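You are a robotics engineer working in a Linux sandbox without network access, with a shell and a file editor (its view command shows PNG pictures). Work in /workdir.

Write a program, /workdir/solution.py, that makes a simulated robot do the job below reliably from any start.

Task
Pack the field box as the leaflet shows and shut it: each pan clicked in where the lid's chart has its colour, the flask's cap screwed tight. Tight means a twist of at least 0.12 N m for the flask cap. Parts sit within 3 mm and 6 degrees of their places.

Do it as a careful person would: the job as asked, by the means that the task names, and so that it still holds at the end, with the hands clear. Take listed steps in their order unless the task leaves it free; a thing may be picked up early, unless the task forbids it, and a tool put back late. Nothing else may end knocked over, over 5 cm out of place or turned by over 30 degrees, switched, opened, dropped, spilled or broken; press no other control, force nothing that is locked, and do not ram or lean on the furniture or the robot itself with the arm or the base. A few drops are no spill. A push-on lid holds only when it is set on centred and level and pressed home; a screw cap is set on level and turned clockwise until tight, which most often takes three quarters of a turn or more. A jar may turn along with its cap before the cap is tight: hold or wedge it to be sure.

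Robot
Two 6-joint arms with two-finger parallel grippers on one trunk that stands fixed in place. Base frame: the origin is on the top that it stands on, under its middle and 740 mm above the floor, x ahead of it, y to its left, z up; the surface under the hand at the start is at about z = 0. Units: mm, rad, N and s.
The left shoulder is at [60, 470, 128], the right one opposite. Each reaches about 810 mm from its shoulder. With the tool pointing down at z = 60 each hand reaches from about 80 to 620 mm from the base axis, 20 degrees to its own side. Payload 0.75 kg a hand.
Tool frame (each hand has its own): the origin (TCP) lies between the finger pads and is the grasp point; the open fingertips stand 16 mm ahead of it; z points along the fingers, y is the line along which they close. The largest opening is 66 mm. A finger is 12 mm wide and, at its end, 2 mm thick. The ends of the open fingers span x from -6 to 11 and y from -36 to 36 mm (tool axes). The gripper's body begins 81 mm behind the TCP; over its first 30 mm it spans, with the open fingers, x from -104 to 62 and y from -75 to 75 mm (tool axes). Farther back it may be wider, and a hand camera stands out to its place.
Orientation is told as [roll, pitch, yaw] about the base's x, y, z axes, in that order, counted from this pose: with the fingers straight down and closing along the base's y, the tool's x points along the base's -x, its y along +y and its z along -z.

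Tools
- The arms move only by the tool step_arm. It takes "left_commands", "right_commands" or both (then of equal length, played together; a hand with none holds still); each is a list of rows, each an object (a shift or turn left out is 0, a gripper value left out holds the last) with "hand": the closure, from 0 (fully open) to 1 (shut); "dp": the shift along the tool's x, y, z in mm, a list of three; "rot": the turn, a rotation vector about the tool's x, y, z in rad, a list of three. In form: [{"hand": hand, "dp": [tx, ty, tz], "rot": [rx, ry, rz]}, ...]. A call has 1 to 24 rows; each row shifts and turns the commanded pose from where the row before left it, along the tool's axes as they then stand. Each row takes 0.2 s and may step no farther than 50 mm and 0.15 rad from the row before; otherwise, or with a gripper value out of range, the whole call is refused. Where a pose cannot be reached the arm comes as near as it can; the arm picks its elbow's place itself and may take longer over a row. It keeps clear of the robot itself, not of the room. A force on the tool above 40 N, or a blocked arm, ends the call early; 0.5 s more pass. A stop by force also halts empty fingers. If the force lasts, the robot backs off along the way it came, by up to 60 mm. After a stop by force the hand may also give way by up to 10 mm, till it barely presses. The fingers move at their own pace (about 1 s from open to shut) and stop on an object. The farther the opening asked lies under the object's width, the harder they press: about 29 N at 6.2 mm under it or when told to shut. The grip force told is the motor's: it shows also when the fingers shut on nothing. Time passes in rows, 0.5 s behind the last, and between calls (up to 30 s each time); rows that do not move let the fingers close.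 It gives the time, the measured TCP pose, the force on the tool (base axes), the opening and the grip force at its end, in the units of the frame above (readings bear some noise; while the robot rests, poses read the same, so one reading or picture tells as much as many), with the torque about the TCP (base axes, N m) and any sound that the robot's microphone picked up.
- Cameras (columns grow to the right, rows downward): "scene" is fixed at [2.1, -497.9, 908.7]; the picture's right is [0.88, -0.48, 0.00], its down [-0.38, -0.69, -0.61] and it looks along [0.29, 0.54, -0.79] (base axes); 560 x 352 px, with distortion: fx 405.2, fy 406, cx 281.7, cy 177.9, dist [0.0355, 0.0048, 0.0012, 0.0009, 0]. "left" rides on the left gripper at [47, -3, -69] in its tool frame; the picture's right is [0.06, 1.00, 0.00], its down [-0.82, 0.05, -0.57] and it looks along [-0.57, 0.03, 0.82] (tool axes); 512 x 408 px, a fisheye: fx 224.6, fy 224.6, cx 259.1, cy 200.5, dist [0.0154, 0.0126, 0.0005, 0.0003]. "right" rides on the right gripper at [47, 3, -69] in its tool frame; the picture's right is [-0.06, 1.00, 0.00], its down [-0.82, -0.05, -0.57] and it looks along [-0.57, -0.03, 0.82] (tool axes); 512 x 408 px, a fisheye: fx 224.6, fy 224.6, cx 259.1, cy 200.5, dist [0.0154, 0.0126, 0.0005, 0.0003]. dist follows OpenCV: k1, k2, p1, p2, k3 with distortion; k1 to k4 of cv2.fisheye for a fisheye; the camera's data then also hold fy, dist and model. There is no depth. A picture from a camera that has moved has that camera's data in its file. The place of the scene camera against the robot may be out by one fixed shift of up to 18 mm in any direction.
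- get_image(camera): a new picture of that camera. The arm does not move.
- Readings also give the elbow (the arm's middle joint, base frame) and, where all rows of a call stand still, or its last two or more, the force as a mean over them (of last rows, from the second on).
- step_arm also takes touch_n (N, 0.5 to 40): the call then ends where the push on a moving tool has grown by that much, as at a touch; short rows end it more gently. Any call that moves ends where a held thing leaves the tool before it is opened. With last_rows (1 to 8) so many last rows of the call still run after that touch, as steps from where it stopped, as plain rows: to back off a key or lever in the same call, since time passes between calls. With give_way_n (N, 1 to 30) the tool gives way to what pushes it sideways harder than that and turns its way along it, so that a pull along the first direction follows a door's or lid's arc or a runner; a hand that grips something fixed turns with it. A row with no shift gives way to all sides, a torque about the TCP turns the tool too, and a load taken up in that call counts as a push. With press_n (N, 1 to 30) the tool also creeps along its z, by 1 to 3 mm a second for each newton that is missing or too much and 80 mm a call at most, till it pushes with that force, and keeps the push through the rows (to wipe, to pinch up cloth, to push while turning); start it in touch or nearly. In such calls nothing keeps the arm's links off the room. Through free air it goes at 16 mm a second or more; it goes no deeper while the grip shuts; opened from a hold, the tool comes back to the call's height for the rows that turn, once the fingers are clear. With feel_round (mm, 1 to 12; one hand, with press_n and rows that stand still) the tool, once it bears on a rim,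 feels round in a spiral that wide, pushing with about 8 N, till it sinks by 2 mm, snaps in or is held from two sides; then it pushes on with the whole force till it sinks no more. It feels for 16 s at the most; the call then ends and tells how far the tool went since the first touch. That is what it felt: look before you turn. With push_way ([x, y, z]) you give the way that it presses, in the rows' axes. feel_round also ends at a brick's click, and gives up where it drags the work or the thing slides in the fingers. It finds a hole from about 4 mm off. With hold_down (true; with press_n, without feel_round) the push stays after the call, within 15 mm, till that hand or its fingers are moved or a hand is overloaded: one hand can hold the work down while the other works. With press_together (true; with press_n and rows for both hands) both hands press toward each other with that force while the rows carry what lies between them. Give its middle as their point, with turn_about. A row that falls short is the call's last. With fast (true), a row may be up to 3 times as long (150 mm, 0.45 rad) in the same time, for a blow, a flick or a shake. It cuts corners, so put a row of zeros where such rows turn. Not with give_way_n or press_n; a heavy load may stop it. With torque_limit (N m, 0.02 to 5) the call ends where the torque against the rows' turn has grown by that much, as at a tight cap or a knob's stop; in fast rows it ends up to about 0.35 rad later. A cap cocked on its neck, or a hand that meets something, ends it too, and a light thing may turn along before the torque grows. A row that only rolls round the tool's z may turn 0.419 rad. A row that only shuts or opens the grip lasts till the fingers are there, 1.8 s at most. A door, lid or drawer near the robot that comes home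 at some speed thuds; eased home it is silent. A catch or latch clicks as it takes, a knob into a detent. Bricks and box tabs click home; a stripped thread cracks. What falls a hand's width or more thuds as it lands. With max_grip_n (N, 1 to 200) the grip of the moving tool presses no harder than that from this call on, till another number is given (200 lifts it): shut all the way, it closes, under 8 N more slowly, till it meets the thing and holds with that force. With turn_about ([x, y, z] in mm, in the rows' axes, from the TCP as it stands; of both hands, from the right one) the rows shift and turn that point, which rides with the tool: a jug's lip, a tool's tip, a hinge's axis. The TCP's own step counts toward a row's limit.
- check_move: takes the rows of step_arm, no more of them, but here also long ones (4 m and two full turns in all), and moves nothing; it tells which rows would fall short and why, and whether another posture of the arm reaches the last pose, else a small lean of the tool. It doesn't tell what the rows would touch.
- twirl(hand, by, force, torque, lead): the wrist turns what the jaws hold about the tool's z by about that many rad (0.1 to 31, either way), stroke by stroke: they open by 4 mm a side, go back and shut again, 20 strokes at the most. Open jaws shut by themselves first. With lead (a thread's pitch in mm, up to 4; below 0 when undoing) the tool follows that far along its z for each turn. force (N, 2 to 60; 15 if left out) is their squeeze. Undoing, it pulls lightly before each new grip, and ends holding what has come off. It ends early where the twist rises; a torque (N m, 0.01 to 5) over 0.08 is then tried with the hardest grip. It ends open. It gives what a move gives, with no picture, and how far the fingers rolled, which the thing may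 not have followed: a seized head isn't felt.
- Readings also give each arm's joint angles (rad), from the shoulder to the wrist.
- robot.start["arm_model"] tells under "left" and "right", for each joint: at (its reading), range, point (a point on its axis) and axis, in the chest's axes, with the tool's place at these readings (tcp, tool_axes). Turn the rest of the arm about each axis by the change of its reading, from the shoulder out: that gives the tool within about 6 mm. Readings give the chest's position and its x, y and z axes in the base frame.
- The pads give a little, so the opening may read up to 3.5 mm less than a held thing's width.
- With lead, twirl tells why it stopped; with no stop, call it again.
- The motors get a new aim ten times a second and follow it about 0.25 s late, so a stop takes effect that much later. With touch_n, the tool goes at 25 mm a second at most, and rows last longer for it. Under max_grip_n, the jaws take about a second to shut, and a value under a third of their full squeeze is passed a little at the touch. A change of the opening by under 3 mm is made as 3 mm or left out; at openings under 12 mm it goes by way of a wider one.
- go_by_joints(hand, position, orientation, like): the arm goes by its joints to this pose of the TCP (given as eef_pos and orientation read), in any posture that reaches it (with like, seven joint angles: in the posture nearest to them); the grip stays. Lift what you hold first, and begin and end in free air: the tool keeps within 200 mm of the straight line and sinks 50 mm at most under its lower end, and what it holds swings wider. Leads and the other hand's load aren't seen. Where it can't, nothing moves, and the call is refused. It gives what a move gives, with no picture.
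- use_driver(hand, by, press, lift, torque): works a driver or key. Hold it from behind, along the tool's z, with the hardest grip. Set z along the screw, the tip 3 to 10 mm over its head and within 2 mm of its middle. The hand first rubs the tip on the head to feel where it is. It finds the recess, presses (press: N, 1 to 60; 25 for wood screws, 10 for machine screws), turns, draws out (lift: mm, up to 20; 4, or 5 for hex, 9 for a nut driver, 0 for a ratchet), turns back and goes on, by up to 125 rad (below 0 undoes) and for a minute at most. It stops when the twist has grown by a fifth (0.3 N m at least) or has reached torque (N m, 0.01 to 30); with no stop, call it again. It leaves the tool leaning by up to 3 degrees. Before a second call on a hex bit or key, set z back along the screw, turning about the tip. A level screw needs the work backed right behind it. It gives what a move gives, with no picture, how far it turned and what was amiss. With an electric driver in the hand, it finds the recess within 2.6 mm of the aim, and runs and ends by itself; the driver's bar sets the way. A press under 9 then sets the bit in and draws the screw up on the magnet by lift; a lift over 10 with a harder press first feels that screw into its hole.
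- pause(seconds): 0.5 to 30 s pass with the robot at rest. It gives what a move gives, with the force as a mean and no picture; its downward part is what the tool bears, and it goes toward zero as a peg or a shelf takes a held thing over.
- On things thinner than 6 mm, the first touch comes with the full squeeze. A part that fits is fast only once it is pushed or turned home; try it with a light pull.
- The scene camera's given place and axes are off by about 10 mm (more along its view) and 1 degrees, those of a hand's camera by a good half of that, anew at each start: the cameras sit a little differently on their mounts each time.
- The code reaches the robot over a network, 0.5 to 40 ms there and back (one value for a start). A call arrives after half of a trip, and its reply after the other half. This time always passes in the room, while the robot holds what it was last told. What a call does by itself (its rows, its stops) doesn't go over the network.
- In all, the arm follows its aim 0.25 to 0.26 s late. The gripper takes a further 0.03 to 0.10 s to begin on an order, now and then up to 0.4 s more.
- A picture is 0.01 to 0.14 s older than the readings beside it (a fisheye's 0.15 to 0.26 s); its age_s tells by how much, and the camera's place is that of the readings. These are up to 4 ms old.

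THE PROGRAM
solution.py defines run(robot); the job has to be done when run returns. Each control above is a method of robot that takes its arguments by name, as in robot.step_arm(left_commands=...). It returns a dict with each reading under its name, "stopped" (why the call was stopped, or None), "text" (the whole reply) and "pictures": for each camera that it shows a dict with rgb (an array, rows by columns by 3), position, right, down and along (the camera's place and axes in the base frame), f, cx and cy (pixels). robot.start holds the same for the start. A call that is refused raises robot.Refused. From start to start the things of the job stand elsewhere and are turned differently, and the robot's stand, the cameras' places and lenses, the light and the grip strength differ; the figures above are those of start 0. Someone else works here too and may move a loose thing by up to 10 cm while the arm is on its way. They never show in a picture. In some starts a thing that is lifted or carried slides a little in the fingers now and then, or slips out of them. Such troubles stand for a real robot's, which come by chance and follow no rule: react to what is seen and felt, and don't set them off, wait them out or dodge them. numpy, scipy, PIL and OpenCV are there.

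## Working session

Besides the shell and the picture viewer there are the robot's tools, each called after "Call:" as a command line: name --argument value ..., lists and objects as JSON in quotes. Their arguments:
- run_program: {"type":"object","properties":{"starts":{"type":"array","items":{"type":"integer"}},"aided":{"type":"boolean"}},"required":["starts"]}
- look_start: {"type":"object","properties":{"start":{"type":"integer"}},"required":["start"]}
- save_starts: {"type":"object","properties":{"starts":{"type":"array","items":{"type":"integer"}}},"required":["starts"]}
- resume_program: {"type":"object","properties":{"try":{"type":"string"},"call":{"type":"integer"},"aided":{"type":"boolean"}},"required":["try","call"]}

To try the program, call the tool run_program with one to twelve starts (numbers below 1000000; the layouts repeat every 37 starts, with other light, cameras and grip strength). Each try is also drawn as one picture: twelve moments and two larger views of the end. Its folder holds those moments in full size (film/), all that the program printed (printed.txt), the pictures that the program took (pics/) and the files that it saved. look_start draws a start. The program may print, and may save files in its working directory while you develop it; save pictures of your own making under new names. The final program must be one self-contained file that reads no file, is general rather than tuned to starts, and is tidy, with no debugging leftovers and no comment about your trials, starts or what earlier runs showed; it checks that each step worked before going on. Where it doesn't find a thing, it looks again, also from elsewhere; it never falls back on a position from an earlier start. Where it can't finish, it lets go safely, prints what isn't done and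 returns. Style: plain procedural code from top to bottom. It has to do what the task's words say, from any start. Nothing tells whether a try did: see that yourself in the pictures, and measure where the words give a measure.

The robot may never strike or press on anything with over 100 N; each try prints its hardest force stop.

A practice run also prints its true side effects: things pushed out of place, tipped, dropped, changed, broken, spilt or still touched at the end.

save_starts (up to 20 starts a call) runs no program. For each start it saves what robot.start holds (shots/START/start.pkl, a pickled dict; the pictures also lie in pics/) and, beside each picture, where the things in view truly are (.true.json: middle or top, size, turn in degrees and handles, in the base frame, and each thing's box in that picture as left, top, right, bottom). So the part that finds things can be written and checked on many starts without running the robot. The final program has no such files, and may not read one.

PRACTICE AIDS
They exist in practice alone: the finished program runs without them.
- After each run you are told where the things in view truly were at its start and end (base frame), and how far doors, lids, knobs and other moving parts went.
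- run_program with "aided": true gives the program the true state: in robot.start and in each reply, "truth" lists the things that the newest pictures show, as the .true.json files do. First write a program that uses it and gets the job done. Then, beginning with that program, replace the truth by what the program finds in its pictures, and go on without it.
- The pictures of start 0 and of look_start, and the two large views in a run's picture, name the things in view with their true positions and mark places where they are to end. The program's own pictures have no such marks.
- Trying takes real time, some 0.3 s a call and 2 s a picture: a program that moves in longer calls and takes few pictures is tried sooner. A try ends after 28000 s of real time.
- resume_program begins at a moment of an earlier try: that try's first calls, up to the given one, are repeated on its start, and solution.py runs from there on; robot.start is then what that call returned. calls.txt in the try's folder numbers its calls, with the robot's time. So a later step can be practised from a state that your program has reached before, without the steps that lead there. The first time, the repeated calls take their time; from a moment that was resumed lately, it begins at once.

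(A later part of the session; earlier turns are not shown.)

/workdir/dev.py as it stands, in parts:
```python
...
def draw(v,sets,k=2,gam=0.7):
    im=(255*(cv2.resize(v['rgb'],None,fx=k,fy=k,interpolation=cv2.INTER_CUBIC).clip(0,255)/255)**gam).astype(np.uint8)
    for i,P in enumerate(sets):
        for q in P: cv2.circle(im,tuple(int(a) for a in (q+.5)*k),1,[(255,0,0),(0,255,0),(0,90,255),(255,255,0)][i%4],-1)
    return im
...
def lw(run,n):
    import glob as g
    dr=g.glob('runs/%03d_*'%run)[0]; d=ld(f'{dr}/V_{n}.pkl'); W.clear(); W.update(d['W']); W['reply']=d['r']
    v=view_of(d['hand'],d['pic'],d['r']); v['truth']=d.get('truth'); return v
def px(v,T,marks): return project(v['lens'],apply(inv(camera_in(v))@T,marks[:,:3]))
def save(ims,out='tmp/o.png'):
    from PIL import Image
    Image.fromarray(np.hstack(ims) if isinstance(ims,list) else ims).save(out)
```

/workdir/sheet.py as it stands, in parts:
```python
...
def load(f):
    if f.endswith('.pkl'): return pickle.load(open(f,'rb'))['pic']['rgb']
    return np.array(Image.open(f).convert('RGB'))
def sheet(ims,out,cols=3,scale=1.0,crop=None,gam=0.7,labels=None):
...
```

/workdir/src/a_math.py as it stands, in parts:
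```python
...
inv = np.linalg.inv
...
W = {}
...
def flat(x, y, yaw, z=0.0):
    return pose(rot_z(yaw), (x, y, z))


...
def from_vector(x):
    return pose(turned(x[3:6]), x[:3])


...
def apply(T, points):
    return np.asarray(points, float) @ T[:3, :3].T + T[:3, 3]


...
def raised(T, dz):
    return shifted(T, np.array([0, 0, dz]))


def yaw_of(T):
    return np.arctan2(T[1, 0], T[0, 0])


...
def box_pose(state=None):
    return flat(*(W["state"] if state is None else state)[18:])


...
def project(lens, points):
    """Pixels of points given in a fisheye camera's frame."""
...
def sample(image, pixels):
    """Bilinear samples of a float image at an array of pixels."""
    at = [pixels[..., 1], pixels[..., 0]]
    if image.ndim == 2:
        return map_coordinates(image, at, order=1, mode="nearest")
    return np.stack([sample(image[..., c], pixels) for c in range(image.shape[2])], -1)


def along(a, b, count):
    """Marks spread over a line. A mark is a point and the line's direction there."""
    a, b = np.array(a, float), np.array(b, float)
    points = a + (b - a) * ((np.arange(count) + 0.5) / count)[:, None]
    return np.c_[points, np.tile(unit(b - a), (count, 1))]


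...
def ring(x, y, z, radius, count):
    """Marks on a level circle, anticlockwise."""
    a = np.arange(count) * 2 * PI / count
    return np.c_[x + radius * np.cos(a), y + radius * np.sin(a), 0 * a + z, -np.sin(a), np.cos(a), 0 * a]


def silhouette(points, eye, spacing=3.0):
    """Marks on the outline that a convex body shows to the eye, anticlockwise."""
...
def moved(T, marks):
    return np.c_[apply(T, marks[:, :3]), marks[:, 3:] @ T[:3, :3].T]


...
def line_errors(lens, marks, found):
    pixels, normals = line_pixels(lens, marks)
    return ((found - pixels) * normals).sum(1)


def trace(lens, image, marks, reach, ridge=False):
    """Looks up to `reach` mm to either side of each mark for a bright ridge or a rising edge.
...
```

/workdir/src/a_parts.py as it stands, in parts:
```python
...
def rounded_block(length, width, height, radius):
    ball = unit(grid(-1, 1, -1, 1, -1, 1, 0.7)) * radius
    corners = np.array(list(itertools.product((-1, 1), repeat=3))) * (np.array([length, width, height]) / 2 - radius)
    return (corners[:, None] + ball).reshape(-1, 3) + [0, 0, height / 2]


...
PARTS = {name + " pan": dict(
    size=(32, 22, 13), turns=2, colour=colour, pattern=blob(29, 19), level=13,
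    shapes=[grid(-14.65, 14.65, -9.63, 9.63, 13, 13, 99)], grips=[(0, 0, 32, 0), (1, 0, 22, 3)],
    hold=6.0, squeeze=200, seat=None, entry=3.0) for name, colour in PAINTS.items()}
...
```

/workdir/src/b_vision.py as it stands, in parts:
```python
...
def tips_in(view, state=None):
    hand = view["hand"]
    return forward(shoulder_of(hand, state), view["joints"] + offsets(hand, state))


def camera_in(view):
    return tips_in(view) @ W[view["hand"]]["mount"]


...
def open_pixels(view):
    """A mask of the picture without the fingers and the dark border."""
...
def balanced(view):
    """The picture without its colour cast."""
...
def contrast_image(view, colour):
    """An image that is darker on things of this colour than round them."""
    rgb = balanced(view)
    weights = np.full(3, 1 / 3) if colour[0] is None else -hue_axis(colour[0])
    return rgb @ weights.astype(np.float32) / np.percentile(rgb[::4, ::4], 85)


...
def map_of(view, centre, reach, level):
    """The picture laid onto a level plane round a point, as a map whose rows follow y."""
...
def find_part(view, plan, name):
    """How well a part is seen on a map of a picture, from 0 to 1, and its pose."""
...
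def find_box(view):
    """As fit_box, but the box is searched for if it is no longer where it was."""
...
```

```bash
cd /workdir && ls runs | tail -12; ls runs/021_start34 | head -100 | tr '\n' ' '; ls runs/021_start34/film; cat runs/021_start34/log.txt | grep -v settle | grep -v '  lower' | grep -v '  press' | cut -c1-260 | tail -90
```

```text
011_start34
012_start34
013_start34
014_start34
015_start34
016_start2
016_start34
017_start34
018_start34
019_start34
020_start34
021_start34
V_0.pkl V_1.pkl V_10.pkl V_11.pkl V_12.pkl V_13.pkl V_14.pkl V_15.pkl V_16.pkl V_17.pkl V_18.pkl V_19.pkl V_2.pkl V_20.pkl V_21.pkl V_22.pkl V_23.pkl V_24.pkl V_25.pkl V_26.pkl V_27.pkl V_28.pkl V_29.pkl V_3.pkl V_30.pkl V_31.pkl V_32.pkl V_33.pkl V_34.pkl V_35.pkl V_36.pkl V_37.pkl V_38.pkl V_39.pkl V_4.pkl V_40.pkl V_41.pkl V_42.pkl V_43.pkl V_44.pkl V_45.pkl V_46.pkl V_47.pkl V_48.pkl V_49.pkl V_5.pkl V_50.pkl V_51.pkl V_6.pkl V_7.pkl V_8.pkl V_9.pkl calls.txt film film.png log.txt pics printed.txt solution.py 00_0s.png
01_22s.png
02_71s.png
03_88s.png
04_104s.png
05_135s.png
06_160s.png
07_205s.png
08_240s.png
09_286s.png
10_357s.png
11_411s.png
 235.8 sight 0.68 [-0.21 -0.17  0.24 -0.13 -0.01 -0.53] (71, 91, array([-0.11, -0.12,  0.32, -0.31, -0.35, -0.52]))
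 235.8 hover [-1.27 -0.76  8.91  0.06  0.44 -0.47] [2.61 3.81 7.38] ([248.0, -86.0, 26.0], -88.0, 2, [14.0, 37.0], array([105.77, -13.85,  26.  ]))
 241.9 look 31 right [245.59 -83.37  11.52]
 241.9 sight 0.67 [ 0.12  0.04 -0.02  0.62 -0.04  0.76] (64, 86, array([-0.32,  0.18,  0.58,  0.09, -0.25, -0.22]))
 241.9 down ([247.0, -85.0, 17.0], -88.0, 2, [5.0, 28.0], array([104.76, -14.83,  17.  ]))
 245.0 look 32 right [243.83 -84.81  60.89]
 245.0 after sponge False 0.92 [-1.13  0.94 -1.97  0.33  4.7  -0.46] ([250.0, -85.0, 16.0], -89.0, 0, [5.0, 27.0], array([104.81, -11.83,  16.  ]))
 245.0 ===== tube
 245.0 plan tube 5.56 5.56 ('left', 12) [-6.03  0.    4.75  3.03 -0.    0.81] None
 245.0 path 0 17.61 [20. 20.]
 251.6 path 4 1.50 [20.   19.62]
 260.6 look 33 left [373.76 226.25  57.33]
 260.6 seen tube 0.87 [ 4.68 -1.66 -1.59] ([384.0, 227.0, 12.0], -87.0, 5, [3.0, 21.0], array([-204.8 ,  127.59,   12.  ]))
 264.4 closed 17.90 11.20
 266.3 path 13 1.93 [17.39 20.  ]
 271.1 look 34 left [280.17 -37.37  54.04]
 271.1 sight 0.53 [ 1.82 -0.28  1.65 -0.08 -0.88  0.84] (82, 87, array([ 0.  , -0.46,  0.86,  0.89,  0.31,  1.01]))
 274.2 look 35 left [281.22 -37.56  16.4 ]
 274.2 sight 0.79 [-1.09  0.5   3.89 -0.4  -0.21 -0.73] (61, 72, array([-0.43, -0.51,  0.71,  1.23,  0.15,  0.91]))
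 274.2 hover [-0.33  0.55 13.07 -0.45 -0.35 -0.48] [-6.32 -0.19 -1.37] ([287.0, -35.0, 22.0], -89.0, 6, [13.0, 31.0], array([55.46, 26.04, 22.  ]))
 280.8 look 36 left [282.23 -37.53  10.17]
 280.8 sight 0.53 [-0.06 -0.77 -0.06 -0.09 -0.31  2.69] (58, 69, array([-0.24, -0.08,  0.46,  0.61,  0.29,  0.75]))
 280.8 hover [-0.13 -0.29  7.02  0.03 -0.18  2.92] [-6.24  0.87 -1.27] ([287.0, -35.0, 16.0], -89.0, 5, [7.0, 25.0], array([55.46, 26.04, 16.  ]))
 289.6 look 37 left [282.72 -36.99   6.89]
 289.6 sight 0.47 [ 0.39 -0.31 -1.23  0.02  0.21  0.11] (51, 63, array([-0.21, -0.22,  0.19,  0.53,  0.06,  0.7 ]))
 289.6 hover [ 0.23 -0.07  2.69  0.53  0.15  0.03] [-6.63  1.19 -0.06] ([287.0, -35.0, 13.0], -92.0, 5, [4.0, 22.0], array([55.46, 26.04, 13.  ]))
 296.8 look 38 left [283.08 -38.96   6.65]
 296.8 sight 0.58 [ 1.04 -0.51 -3.52  0.33  0.72  0.36] (52, 62, array([-0.36,  0.03, -0.36,  0.38,  0.18,  0.67]))
 296.8 down ([287.0, -36.0, 13.0], -92.0, 6, [4.0, 22.0], array([56.46, 26.02, 13.  ]))
 304.7 look 39 left [278.32 -38.67  58.25]
 304.7 after tube False 0.89 [ 0.54 -1.65 -1.46 -0.89  5.89 -2.85] ([286.0, -35.0, 13.0], -93.0, 5, [4.0, 22.0], array([56.45, 25.02, 13.  ]))
 304.7 ===== brush
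 304.7 plan brush 0.23 0.23 ('right', 7) [-3.5   0.    1.5   3.14 -0.    0.  ] None
 304.7 path 7 2.58 [20. 20.]
 315.3 path 0 20.00 [20. 20.]
 319.5 look 40 right [ 200.01 -273.91   59.87]
 319.5 seen brush 0.94 [ 3.9   0.65 -1.75] ([204.0, -275.0, 18.0], -87.0, 5, [12.0, 23.0], array([294.98, -61.16,  18.  ]))
 324.0 closed 9.80 27.20
 325.8 path 0 20.00 [20. 20.]
 328.8 look 41 right [206.84  66.78  54.05]
 328.8 sight 0.89 [ 1.07 -0.26  5.45  0.32 -2.94 -0.49] (75, 84, array([ 0.17,  0.26, -0.41, -0.95,  0.14, -0.48]))
 331.9 look 42 right [209.14  67.34  15.  ]
 331.9 sight 0.91 [-1.83 -0.03  0.16  0.   -2.14 -0.36] (63, 69, array([ 0.23,  0.24, -0.42, -1.12,  0.59, -0.41]))
 331.9 hover [-1.51 -0.35  9.33 -0.21 -2.07 -0.25] [-3.06  0.21 -3.59] ([207.0, 66.0, 22.0], -89.0, 3, [14.0, 30.0], array([-45.92, -52.21,  22.  ]))
 343.2 look 43 right [208.63  66.32   8.51]
 343.2 sight 0.95 [-0.79  0.16 -0.25  0.83 -3.49 -0.07] (51, 61, array([ 0.2 ,  0.15, -0.03, -0.86,  0.45, -0.56]))
 343.2 down ([207.0, 65.0, 16.0], -88.0, 1, [10.0, 21.0], array([-44.92, -52.22,  16.  ]))
 346.3 look 44 right [209.11  67.11  59.17]
 346.3 after brush False 0.95 [-0.51 -0.14  3.17  2.62 -5.54  0.41] ([207.0, 65.0, 16.0], -88.0, 1, [10.0, 21.0], array([-44.92, -52.22,  16.  ]))
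 346.3 ===== eraser
 346.3 plan eraser 0.20 0.20 ('left', 0) [ 0.    3.5   7.    2.22 -2.22 -0.  ] None
 346.3 path 0 18.78 [20. 20.]
 352.8 path 0 11.78 [20. 20.]
 356.8 look 45 left [385.53 283.09  57.44]
 356.8 seen eraser 0.99 [-0.3   0.9  -1.13] ([384.0, 282.0, 12.0], 0.0, 0, [4.0, 20.0], array([-258.8 ,  128.54,   12.  ]))
 360.3 closed 38.20 15.90
 362.1 path 13 14.52 [20. 20.]
 370.1 look 46 left [210.37 -68.32  55.24]
 370.1 sight 0.72 [ 0.5   0.28 -0.86 -0.72 -0.16 -0.06] (40, 40, array([-0.74, -0.46, -0.05,  0.32, -0.47, -0.36]))
 374.1 look 47 left [209.73 -66.26  18.43]
 374.1 sight 0.87 [-0.04 -0.17  0.12 -0.68  0.36  0.16] (21, 22, array([0.47, 0.16, 0.65, 0.26, 0.23, 0.55]))
 374.1 hover [-1.01 -1.33  7.96 -1.27 -0.17 -0.27] [-0.48  3.24  6.03] ([207.0, -64.0, 21.0], -89.0, 0, [13.0, 29.0], array([ 84.06, -54.48,  21.  ]))
 384.0 look 48 left [210.85 -66.31  10.46]
 384.0 sight 0.90 [-0.23  0.24 -0.36 -0.6   0.1   0.21] (20, 21, array([-0.13,  0.28,  0.08,  0.1 ,  0.06,  0.37]))
 384.0 down ([208.0, -64.0, 13.0], -89.0, 1, [5.0, 21.0], array([ 84.08, -53.48,  13.  ]))
 387.1 look 49 left [209.85 -64.17  52.31]
 387.1 after eraser False 0.96 [-0.67  0.44  0.85 -0.39 -0.88 -0.42] ([208.0, -64.0, 13.0], -89.0, 0, [5.0, 21.0], array([ 84.08, -53.48,  13.  ]))
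 387.1 ===== insert
 387.1 plan insert 0.59 0.59 ('right', 2) [3.45 0.   4.3  0.   2.97 0.  ] None
 387.1 path 0 11.40 [20. 20.]
 395.1 path 0 20.00 [20. 20.]
 399.7 look 50 right [ 271.61 -264.69   59.19]
 399.7 seen insert 0.86 [-29.78 -45.99   2.29] ([249.0, -312.0, 10.0], -86.0, 0, [4.0, 15.0], array([332.76, -16.81,  10.  ]))
 399.7 plan insert 0.61 0.61 ('right', 2) [3.45 0.   4.3  0.   2.97 0.  ] None
 401.7 path 0 20.04 [20. 20.]
 403.1 look 51 right [ 245.64 -311.33   64.2 ]
 403.1 seen insert 0.88 [0.52 0.24 0.1 ] ([249.0, -312.0, 10.0], -86.0, 0, [4.0, 15.0], array([332.76, -16.81,  10.  ]))
 407.0 closed 51.10 27.20
 408.8 path 7 10.23 [20. 20.]
 411.1 step [] stopped in row 4 (right hand): the held thing left the tool; the commanded pose is now the measured one
 411.1  put_in
    seat, gate = bring(hand, name, across)
                 ~~~~~^^^^^^^^^^^^^^^^^^^^
  File "solution.py", line 1374, in bring
    travel(hand, way_in(hand, name, box_pose() @ seat, G, across + 5, near_seat(name))[1])
    ~~~~~~^^^^^^^^^^^^^^^^^^^^^^^^^^^^^^^^^^^^^^^^^^^^^^^^^^^^^^^^^^^^^^^^^^^^^^^^^^^^^^^^
  File "solution.py", line 1185, in travel
    raise Trouble("the %s arm was stopped on its way: %s" % (hand, stopped))
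<run_path>.Trouble: the right arm was stopped on its way: stopped in row 4 (right hand): the held thing left the tool; the commanded pose is now the measured one
```

```bash
cd /workdir && python3 -c "
from sheet import *
ns=[23,25,27,28,30,32,33,35,39,40,42,44]
sheet([load('runs/021_start34/V_%d.pkl'%n) for n in ns],'tmp/o.png',cols=4,scale=0.95,labels=ns)
"
```

```text
(no output)
```

View /workdir/tmp/o.png

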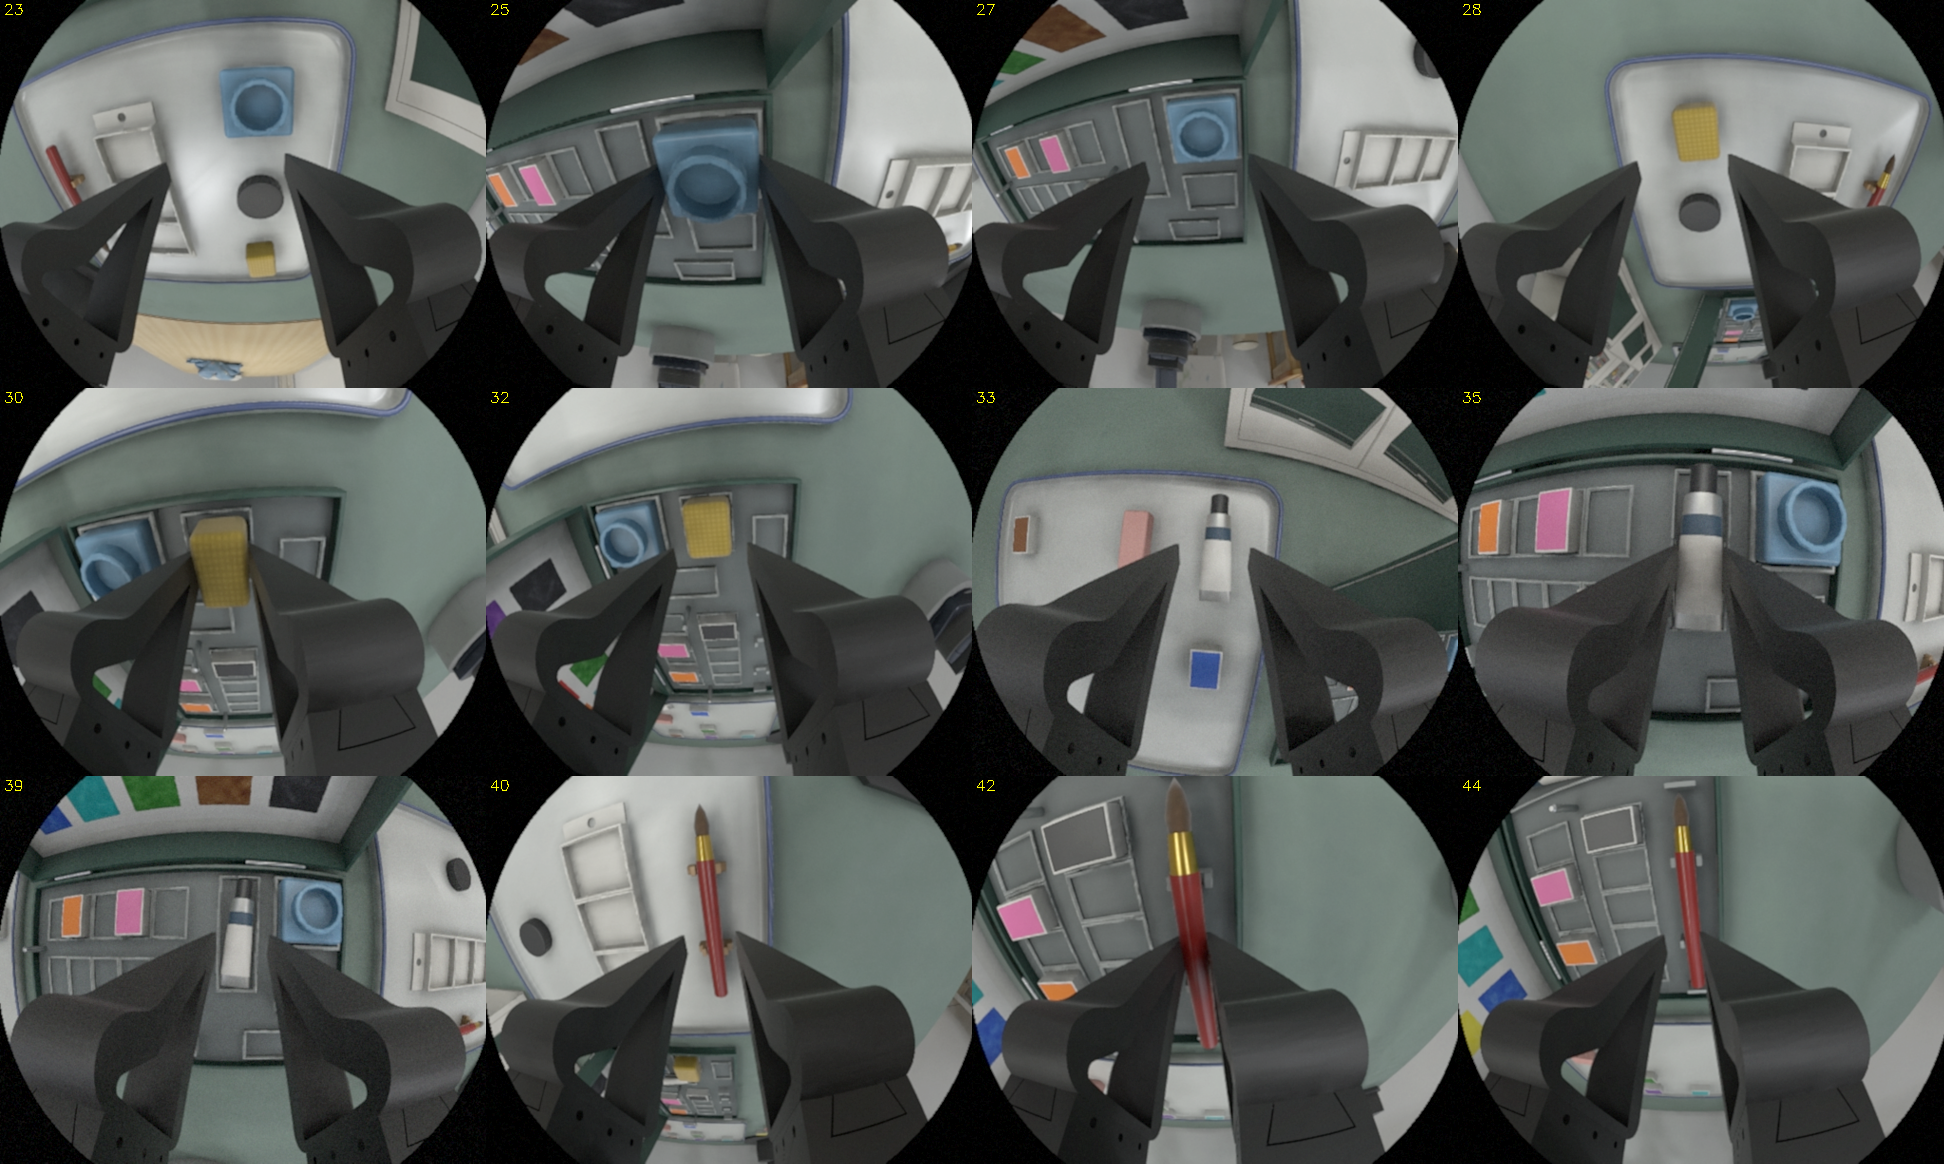

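```bash
cd /workdir
cat > tmp/ov.py <<'E'
exec(open('dev.py').read())
def crop(v,im,c,r=110,k=4):
    c=np.clip(np.round(c).astype(int),[r,r],[512-r,408-r]); return im[(c[1]-r)*k:(c[1]+r)*k,(c[0]-r)*k:(c[0]+r)*k]
ims=[]
for n in (23,24,25,27):
    v=lw(21,n); h=v['hand']
    if W[h]['held']: T=tips_in(v)@W[h]['held'][1]
    elif n==23: T=find_part(v,map_of(v,W['loose']['flask'][:3,3],56,17),'flask')[1]
    else: find_box(v); T=box_pose()@W['seats']['flask']
    eye=apply(inv(T),camera_in(v)[:3,3])
    sets=[px(v,T,silhouette(PARTS['flask']['shapes'][0],eye)),px(v,T,ring(0,0,27,14,24))]
    ims.append(crop(v,draw(v,sets,4),sets[0].mean(0),75))
save(np.vstack([np.hstack(ims[:2]),np.hstack(ims[2:])]))
E
python3 tmp/ov.py
```

```text
(no output)
```

View /workdir/tmp/o.png

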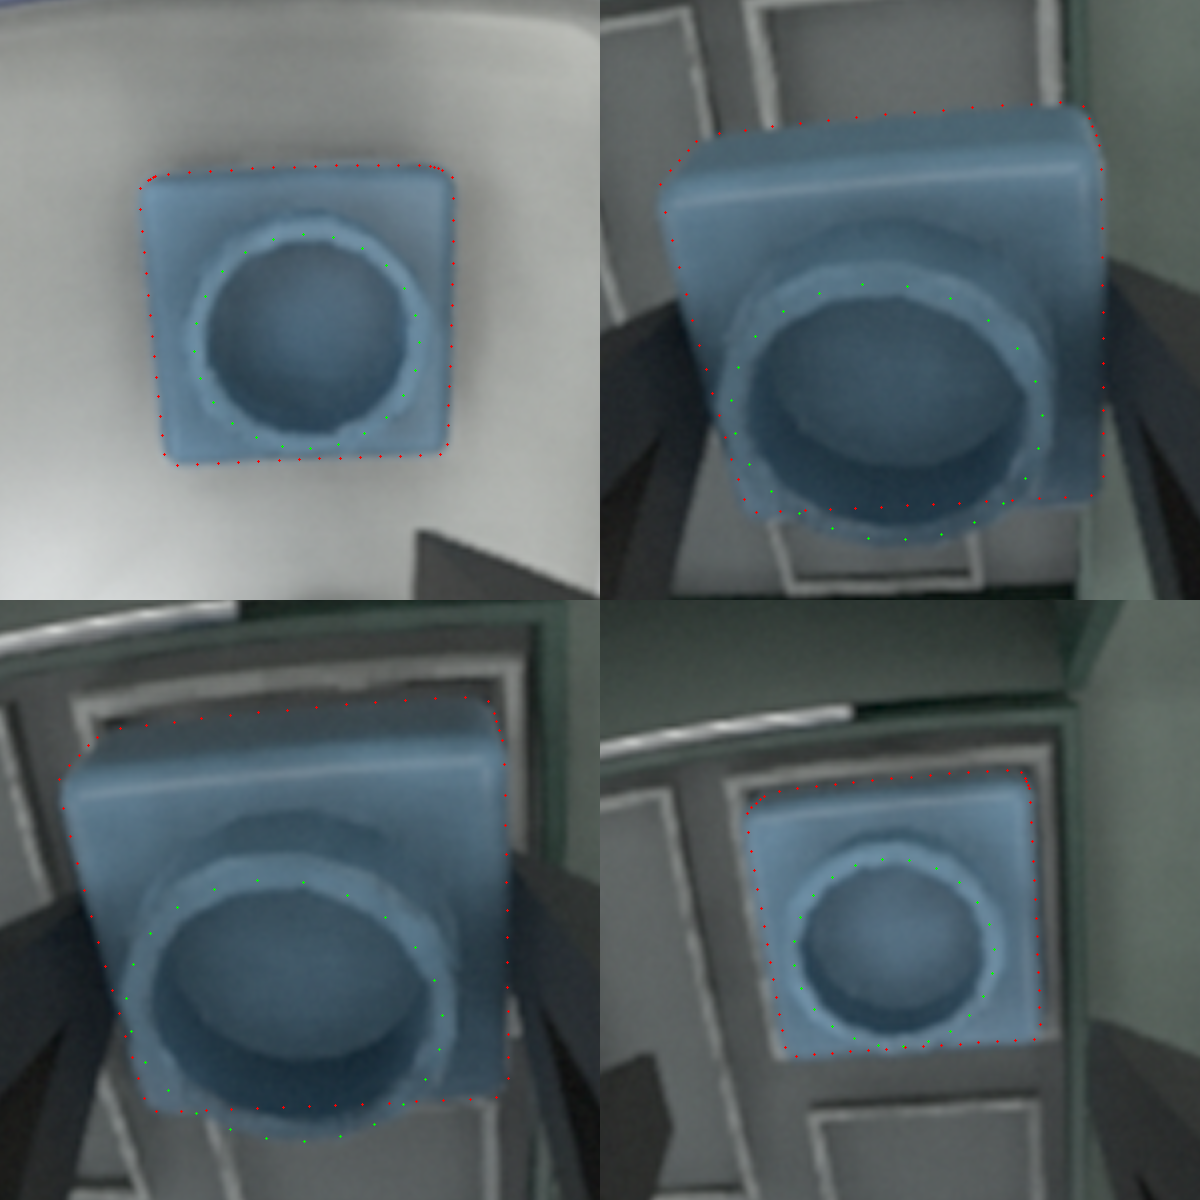

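```bash
cd /workdir && cat > tmp/ov.py <<'E'
exec(open('dev.py').read())
def crop(v,im,c,rx=110,ry=110,k=4):
    c=np.clip(np.round(c).astype(int),[rx,ry],[512-rx,408-ry]); return im[(c[1]-ry)*k:(c[1]+ry)*k,(c[0]-rx)*k:(c[0]+rx)*k]
ims=[]
for name,ns in (('tube',(33,34,35,39)),('brush',(40,41,42,44))):
  for n in ns:
    v=lw(21,n); h=v['hand']
    if W[h]['held']: T=tips_in(v)@W[h]['held'][1]
    elif n==ns[0]: T=find_part(v,map_of(v,W['loose'][name][:3,3],100,17),name)[1]
    else: find_box(v); T=box_pose()@W['seats'][name]
    eye=apply(inv(T),camera_in(v)[:3,3])
    sets=[px(v,T,silhouette(PARTS[name]['shapes'][0],eye)),px(v,T,along((-70,0,PARTS[name]['size'][2]),(70,0,PARTS[name]['size'][2]),14))]
    ims.append(crop(v,draw(v,sets,4),px(v,T,np.array([[0,0,8.]]))[0],30 if name=='brush' else 30,150))
save(np.hstack(ims))
E
python3 tmp/ov.py
```

```text
(no output)
```

View /workdir/tmp/o.png

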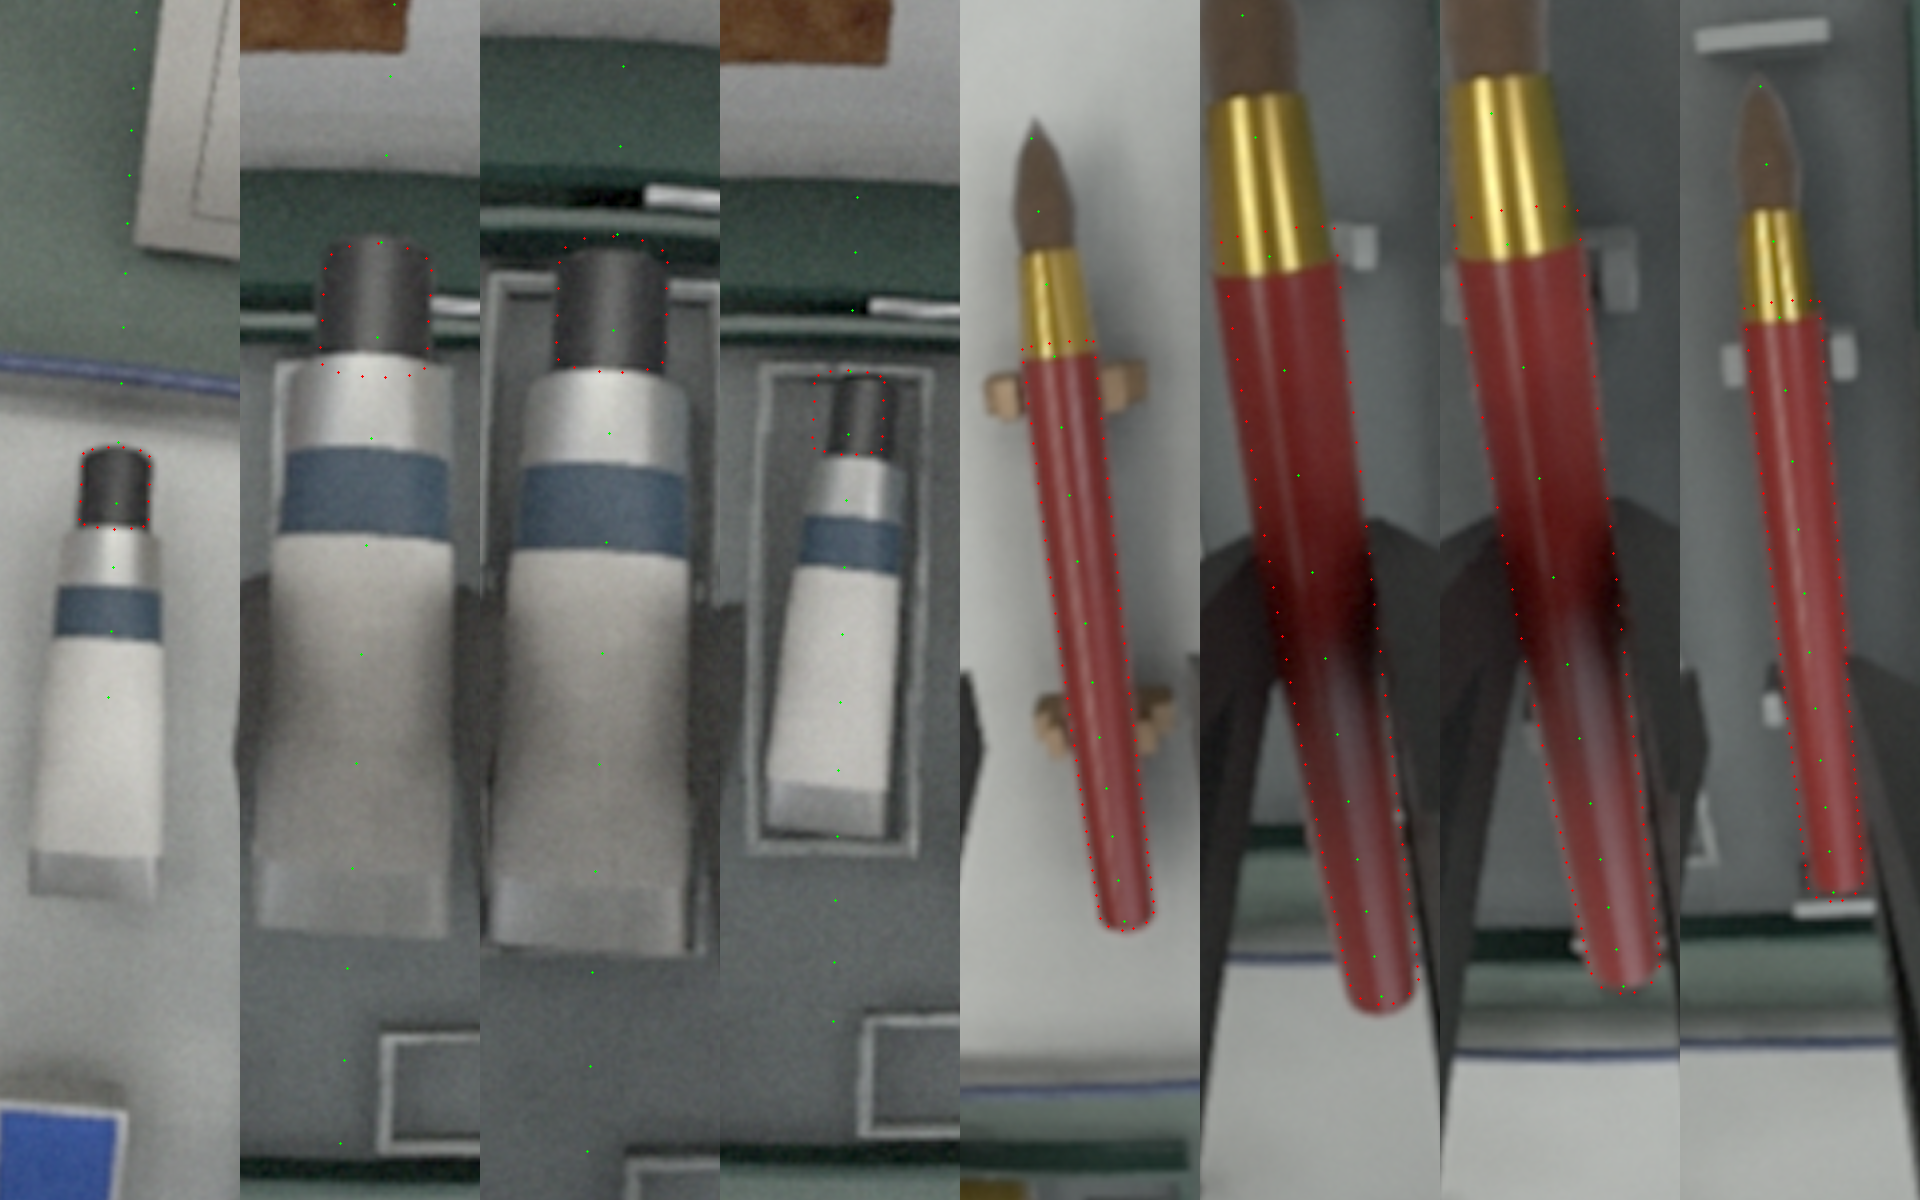

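```bash
cd /workdir && cat > tmp/shape.py <<'E'
exec(open('dev.py').read())
from scipy.optimize import least_squares
def crop(v,im,c,rx=110,ry=110,k=4):
    c=np.clip(np.round(c).astype(int),[rx,ry],[512-rx,408-ry]); return im[(c[1]-ry)*k:(c[1]+ry)*k,(c[0]-rx)*k:(c[0]+rx)*k]
def collect(name,ns,rest,run=21):
    V=[]; H=None
    for n in ns:
        v=lw(run,n); h=v['hand']; balanced(v)
        if W[h]['held']:
            if H is None: H=W[h]['held'][1]
            T=tips_in(v)@H; kind='hand'
        elif n==ns[0]: T=find_part(v,map_of(v,W['loose'][name][:3,3],100,17),name)[1]; T=flat(*T[:2,3],yaw_of(T),4+rest); kind='tray'
        else:
            seen=find_box(v); T=tips_in(v)@inv(seen)@W['seats'][name]; T=raised(T,1 if name!='brush' else 0); kind='box'
        V.append(dict(v=v,C=inv(camera_in(v))@T,kind=kind,T=T,W=dict(W)))
    return V
def bundle(V,feat,p0,psd,sd,reaches=(5,3,2,1.5,1)):
    p0=np.array(p0,float); psd=np.array(psd,float); n=len(p0); x=np.zeros(n+6*len(V))
    C=lambda x,i: V[i]['C']@from_vector(x[n+6*i:][:6]*sd[V[i]['kind']])
    for r in reaches:
        eyes=[inv(C(x,i))[:3,3] for i in range(len(V))]
        def marks(x,i): return feat(p0+x[:n]*psd,eyes[i],V[i]['v'])
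        tr=[]
        for i,a in enumerate(V):
            W.clear(); W.update(a['W'])
            t=[]
            for m,im,ridge in marks(x,i):
                f,c=trace(a['v']['lens'],im,moved(C(x,i),m),r,ridge)
                t.append((f,(c>0.02)&(sample(open_pixels(a['v']),f)>0.9)))
            tr.append(t)
        def res(x):
            e=[line_errors(V[i]['v']['lens'],moved(C(x,i),m),f)[ok] for i in range(len(V)) for (m,_,_),(f,ok) in zip(marks(x,i),tr[i])]
            e=np.concatenate(e)/(r/2.5); return np.r_[np.sign(e)*np.sqrt(np.log1p(e*e)),x]
        x=least_squares(res,x,diff_step=1e-4,max_nfev=15).x
    print('p',p0+x[:n]*psd)
    ims=[]
    for i,a in enumerate(V):
        print(a['kind'],x[n+6*i:][:6]*sd[a['kind']]*[1,1,1,57.3,57.3,57.3])
        sets=[project(a['v']['lens'],moved(C(x,i),m)[:,:3]) for m,_,_ in marks(x,i)]
        ims.append(crop(a['v'],draw(a['v'],sets,4),np.vstack(sets).mean(0),*CROP))
    return ims
SD={'tray':np.array([5,5,.7,.01,.01,.1]),'box':np.array([3,3,.7,.01,.01,.1]),'hand':np.array([3,2,1,.02,.02,.05])}
CROP=(40,130)
if __name__=='__main__':
    def tube(p,eye,v):
        a,b,c,za,zb,zc,r,y0,y1,e=p
        g=v['grey']
        return [(along((a,-3,za),(a,3,za),4),g,False),(along((b,5,zb),(b,-5,zb),5),g,False),(along((c,-6,zc),(c,6,zc),5),g,False),
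                (np.vstack([along((a+1,-r,9),(35,-r,9),4),along((35,r,9),(a+1,r,9),4)]),g,False),
                (np.vstack([along((0,-y0,8),(-27,-y1,5),8),along((-27,y1,5),(0,y0,8),8)]),g,False),
                (along((e,-8,4),(e,8,4),5),g,False)]
    # rising edge is to the right of the direction
    def tube2(p,eye,v):
        G=tube(p,eye,v)
        flip=lambda m:m*[1,1,1,-1,-1,-1]
        return [(flip(m) if k in(0,1,2) else m,i,r) for k,(m,i,r) in enumerate(G)]
    V=collect('tube',(33,34,35,39),0)
    ims=bundle(V,tube2,[23,13,5,15.5,15,13.5,5.2,9,10.5,-29],[2,2,2,1,1,1,1,1,1,2],SD)
    def brush(p,eye,v):
        x0,x1,r0,r1,xf=p
        im=contrast_image(v,PARTS['brush']['colour'])
        return [(np.vstack([along((-65,-r0,5.5),(x1-2,-r1,5.5),20),along((x1-2,r1,5.5),(-65,r0,5.5),20)]),im,False),
                (along((x0,2,7.5),(x0,-2,7.5),4),im,False),(along((xf,-2.5,10.5),(xf,2.5,10.5),4),v['grey'],False)]
    V=collect('brush',(40,41,42,44),8.5)
    ims+=bundle(V,brush,[-67.5,33,4.3,5.4,33],[.3,.01,1,1,3],SD)
    save(np.hstack([i[:,30:-30] for i in ims]))
E
python3 tmp/shape.py
```

```text
p [ 22.6   13.06   5.87  15.39  17.27  11.73   5.47   8.64   9.79 -28.57]
tray [ 4.74  0.43 -0.1  -0.1  -0.13 -1.21]
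hand [ 0.3  -0.32  1.33  0.04  0.76  0.85]
hand [ 0.48  0.28  1.45 -0.2  -0.28 -0.13]
box [-0.52 -0.99 -0.8  -0.04 -0.1  -3.9 ]
p [-67.56  33.     4.91   5.44  34.98]
tray [ 0.05 -0.38 -1.17 -0.14 -0.33  0.  ]
hand [-1.49  0.37  2.44  0.33  1.27 -0.05]
hand [-1.55  0.36  2.28  0.43  0.27 -0.21]
box [-0.61  0.05  0.07 -0.03  0.34  0.66]
```

View /workdir/tmp/o.png

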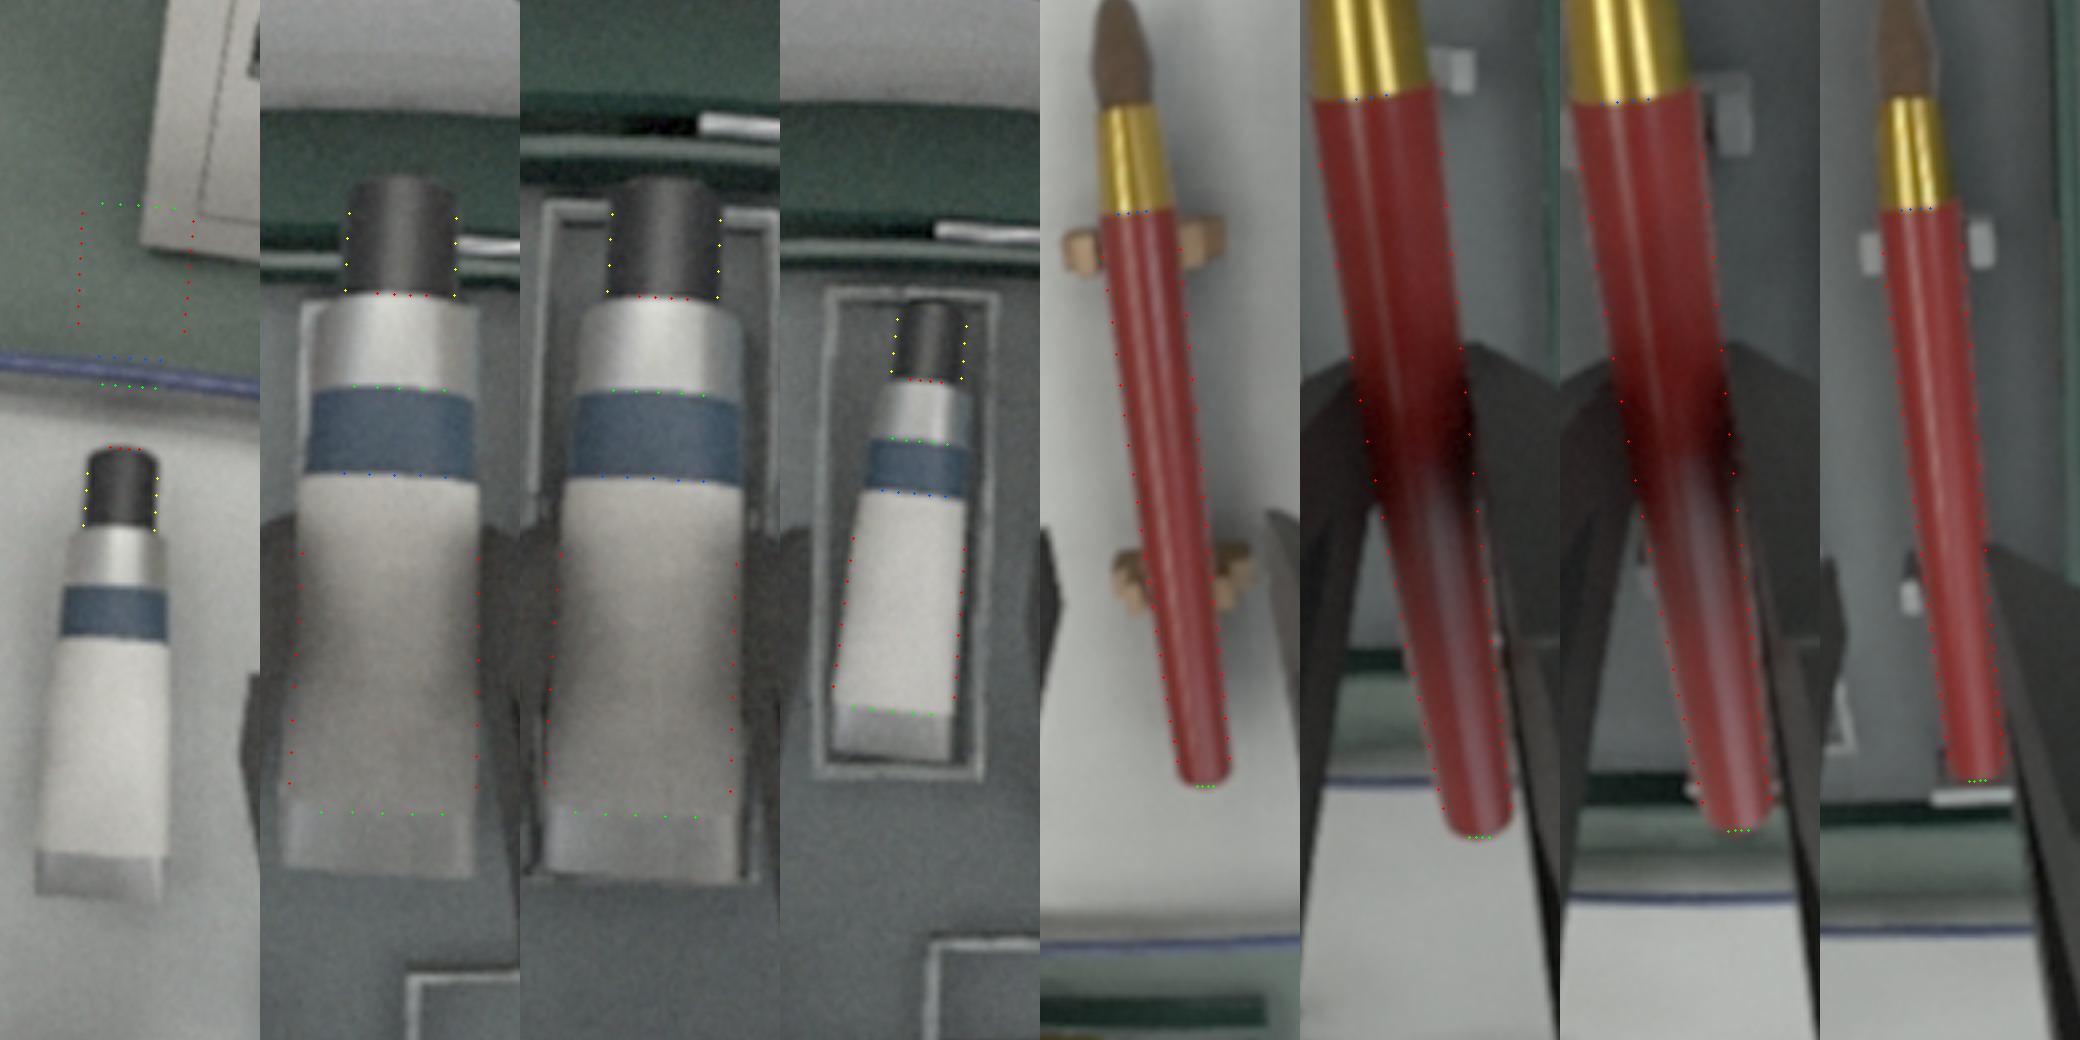

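```bash
cd /workdir && cat > tmp/s2.py <<'E'
import sys; sys.argv=['x']
src=open('tmp/shape.py').read().split("if __name__")[0]; exec(src)
src2=src
def collect2(name,ns,rest):
    V=collect(name,ns,rest); return V
def tube(p,eye,v):
    a,b,c,r,y0,y1,e=p
    g=v['grey']
    return [(along((a,3,15.8),(a,-3,15.8),4),g,False),(along((b,-5,15.3),(b,5,15.3),5),g,False),(along((c,6,14),(c,-6,14),5),g,False),
            (np.vstack([along((a+1,-r,9),(35,-r,9),4),along((35,r,9),(a+1,r,9),4)]),g,False),
            (np.vstack([along((-27,-y1,5),(0,-y0,8),8),along((0,y0,8),(-27,y1,5),8)])*[1,1,1,-1,-1,-1],g,False),
            (along((e,-8,4),(e,8,4),5),g,False)]
V=collect('tube',(34,35,36,39),0)
v=lw(21,33); T=find_part(v,map_of(v,W['loose']['tube'][:3,3],71,15),'tube')[1]; T=flat(*T[:2,3],yaw_of(T),4)
V.append(dict(v=v,C=inv(camera_in(v))@T,kind='tray',T=T,W=dict(W)))
ims=bundle(V,tube,[23,13,5,5.2,9,10.5,-29],[1,2,2,1,1,1,2],SD)
for name,size in(('sponge',(36,28,22,3)),('eraser',(40,18,16,1.5))):
    def f(p,eye,v):
        base=rounded_block(*size); m=silhouette(base,eye)
        m[:,:3]=(m[:,:3]-[0,0,size[2]/2])*p/size[:3]+[0,0,size[2]/2]
        return [(m,contrast_image(v,PARTS[name]['colour']),False)]
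    V=collect(name,(28,29,30,32) if name=='sponge' else (45,46,47,49),0)
    CROP=(55,130)
    ims+=bundle(V,f,size[:3],[1,1,1],SD)
a=np.hstack(ims[:9]); b=np.hstack(ims[9:]); b=np.pad(b,((0,0),(0,a.shape[1]-b.shape[1]),(0,0)))
save(cv2.resize(np.vstack([a,b[200:-200]]),None,fx=.6,fy=.6,interpolation=cv2.INTER_AREA))
E
python3 tmp/s2.py
```

```text
p [ 22.58  13.56   5.68   5.34   8.68   9.93 -28.36]
hand [ 0.18 -0.2   1.55  0.01  0.65  0.67]
hand [ 0.32  0.57  1.36 -0.25  0.17 -0.25]
hand [ 0.44  0.28  0.78 -0.09  0.14 -0.35]
box [-0.67 -0.98 -0.79 -0.03  0.05 -3.96]
tray [-0.3  -1.47 -0.41 -0.04 -0.29  2.66]
p [34.37 26.81 24.6 ]
tray [-1.72  0.4  -0.89 -0.13  0.13  0.01]
hand [ 0.51 -3.16  0.78 -0.13  0.01 -0.39]
hand [ 0.34 -3.22  1.   -0.27  0.02 -0.59]
box [ 1.58 -1.07  0.36 -0.34 -0.38  0.12]
p [39.31 17.28 17.47]
tray [ 0.06 -0.74 -0.25  0.33  0.19  0.04]
hand [-0.03  0.29 -0.96 -0.08 -0.1  -0.01]
hand [-0.06  0.17 -0.78 -0.22  0.31  0.14]
box [-0.94  0.71  0.81  0.04 -0.08  0.18]
```

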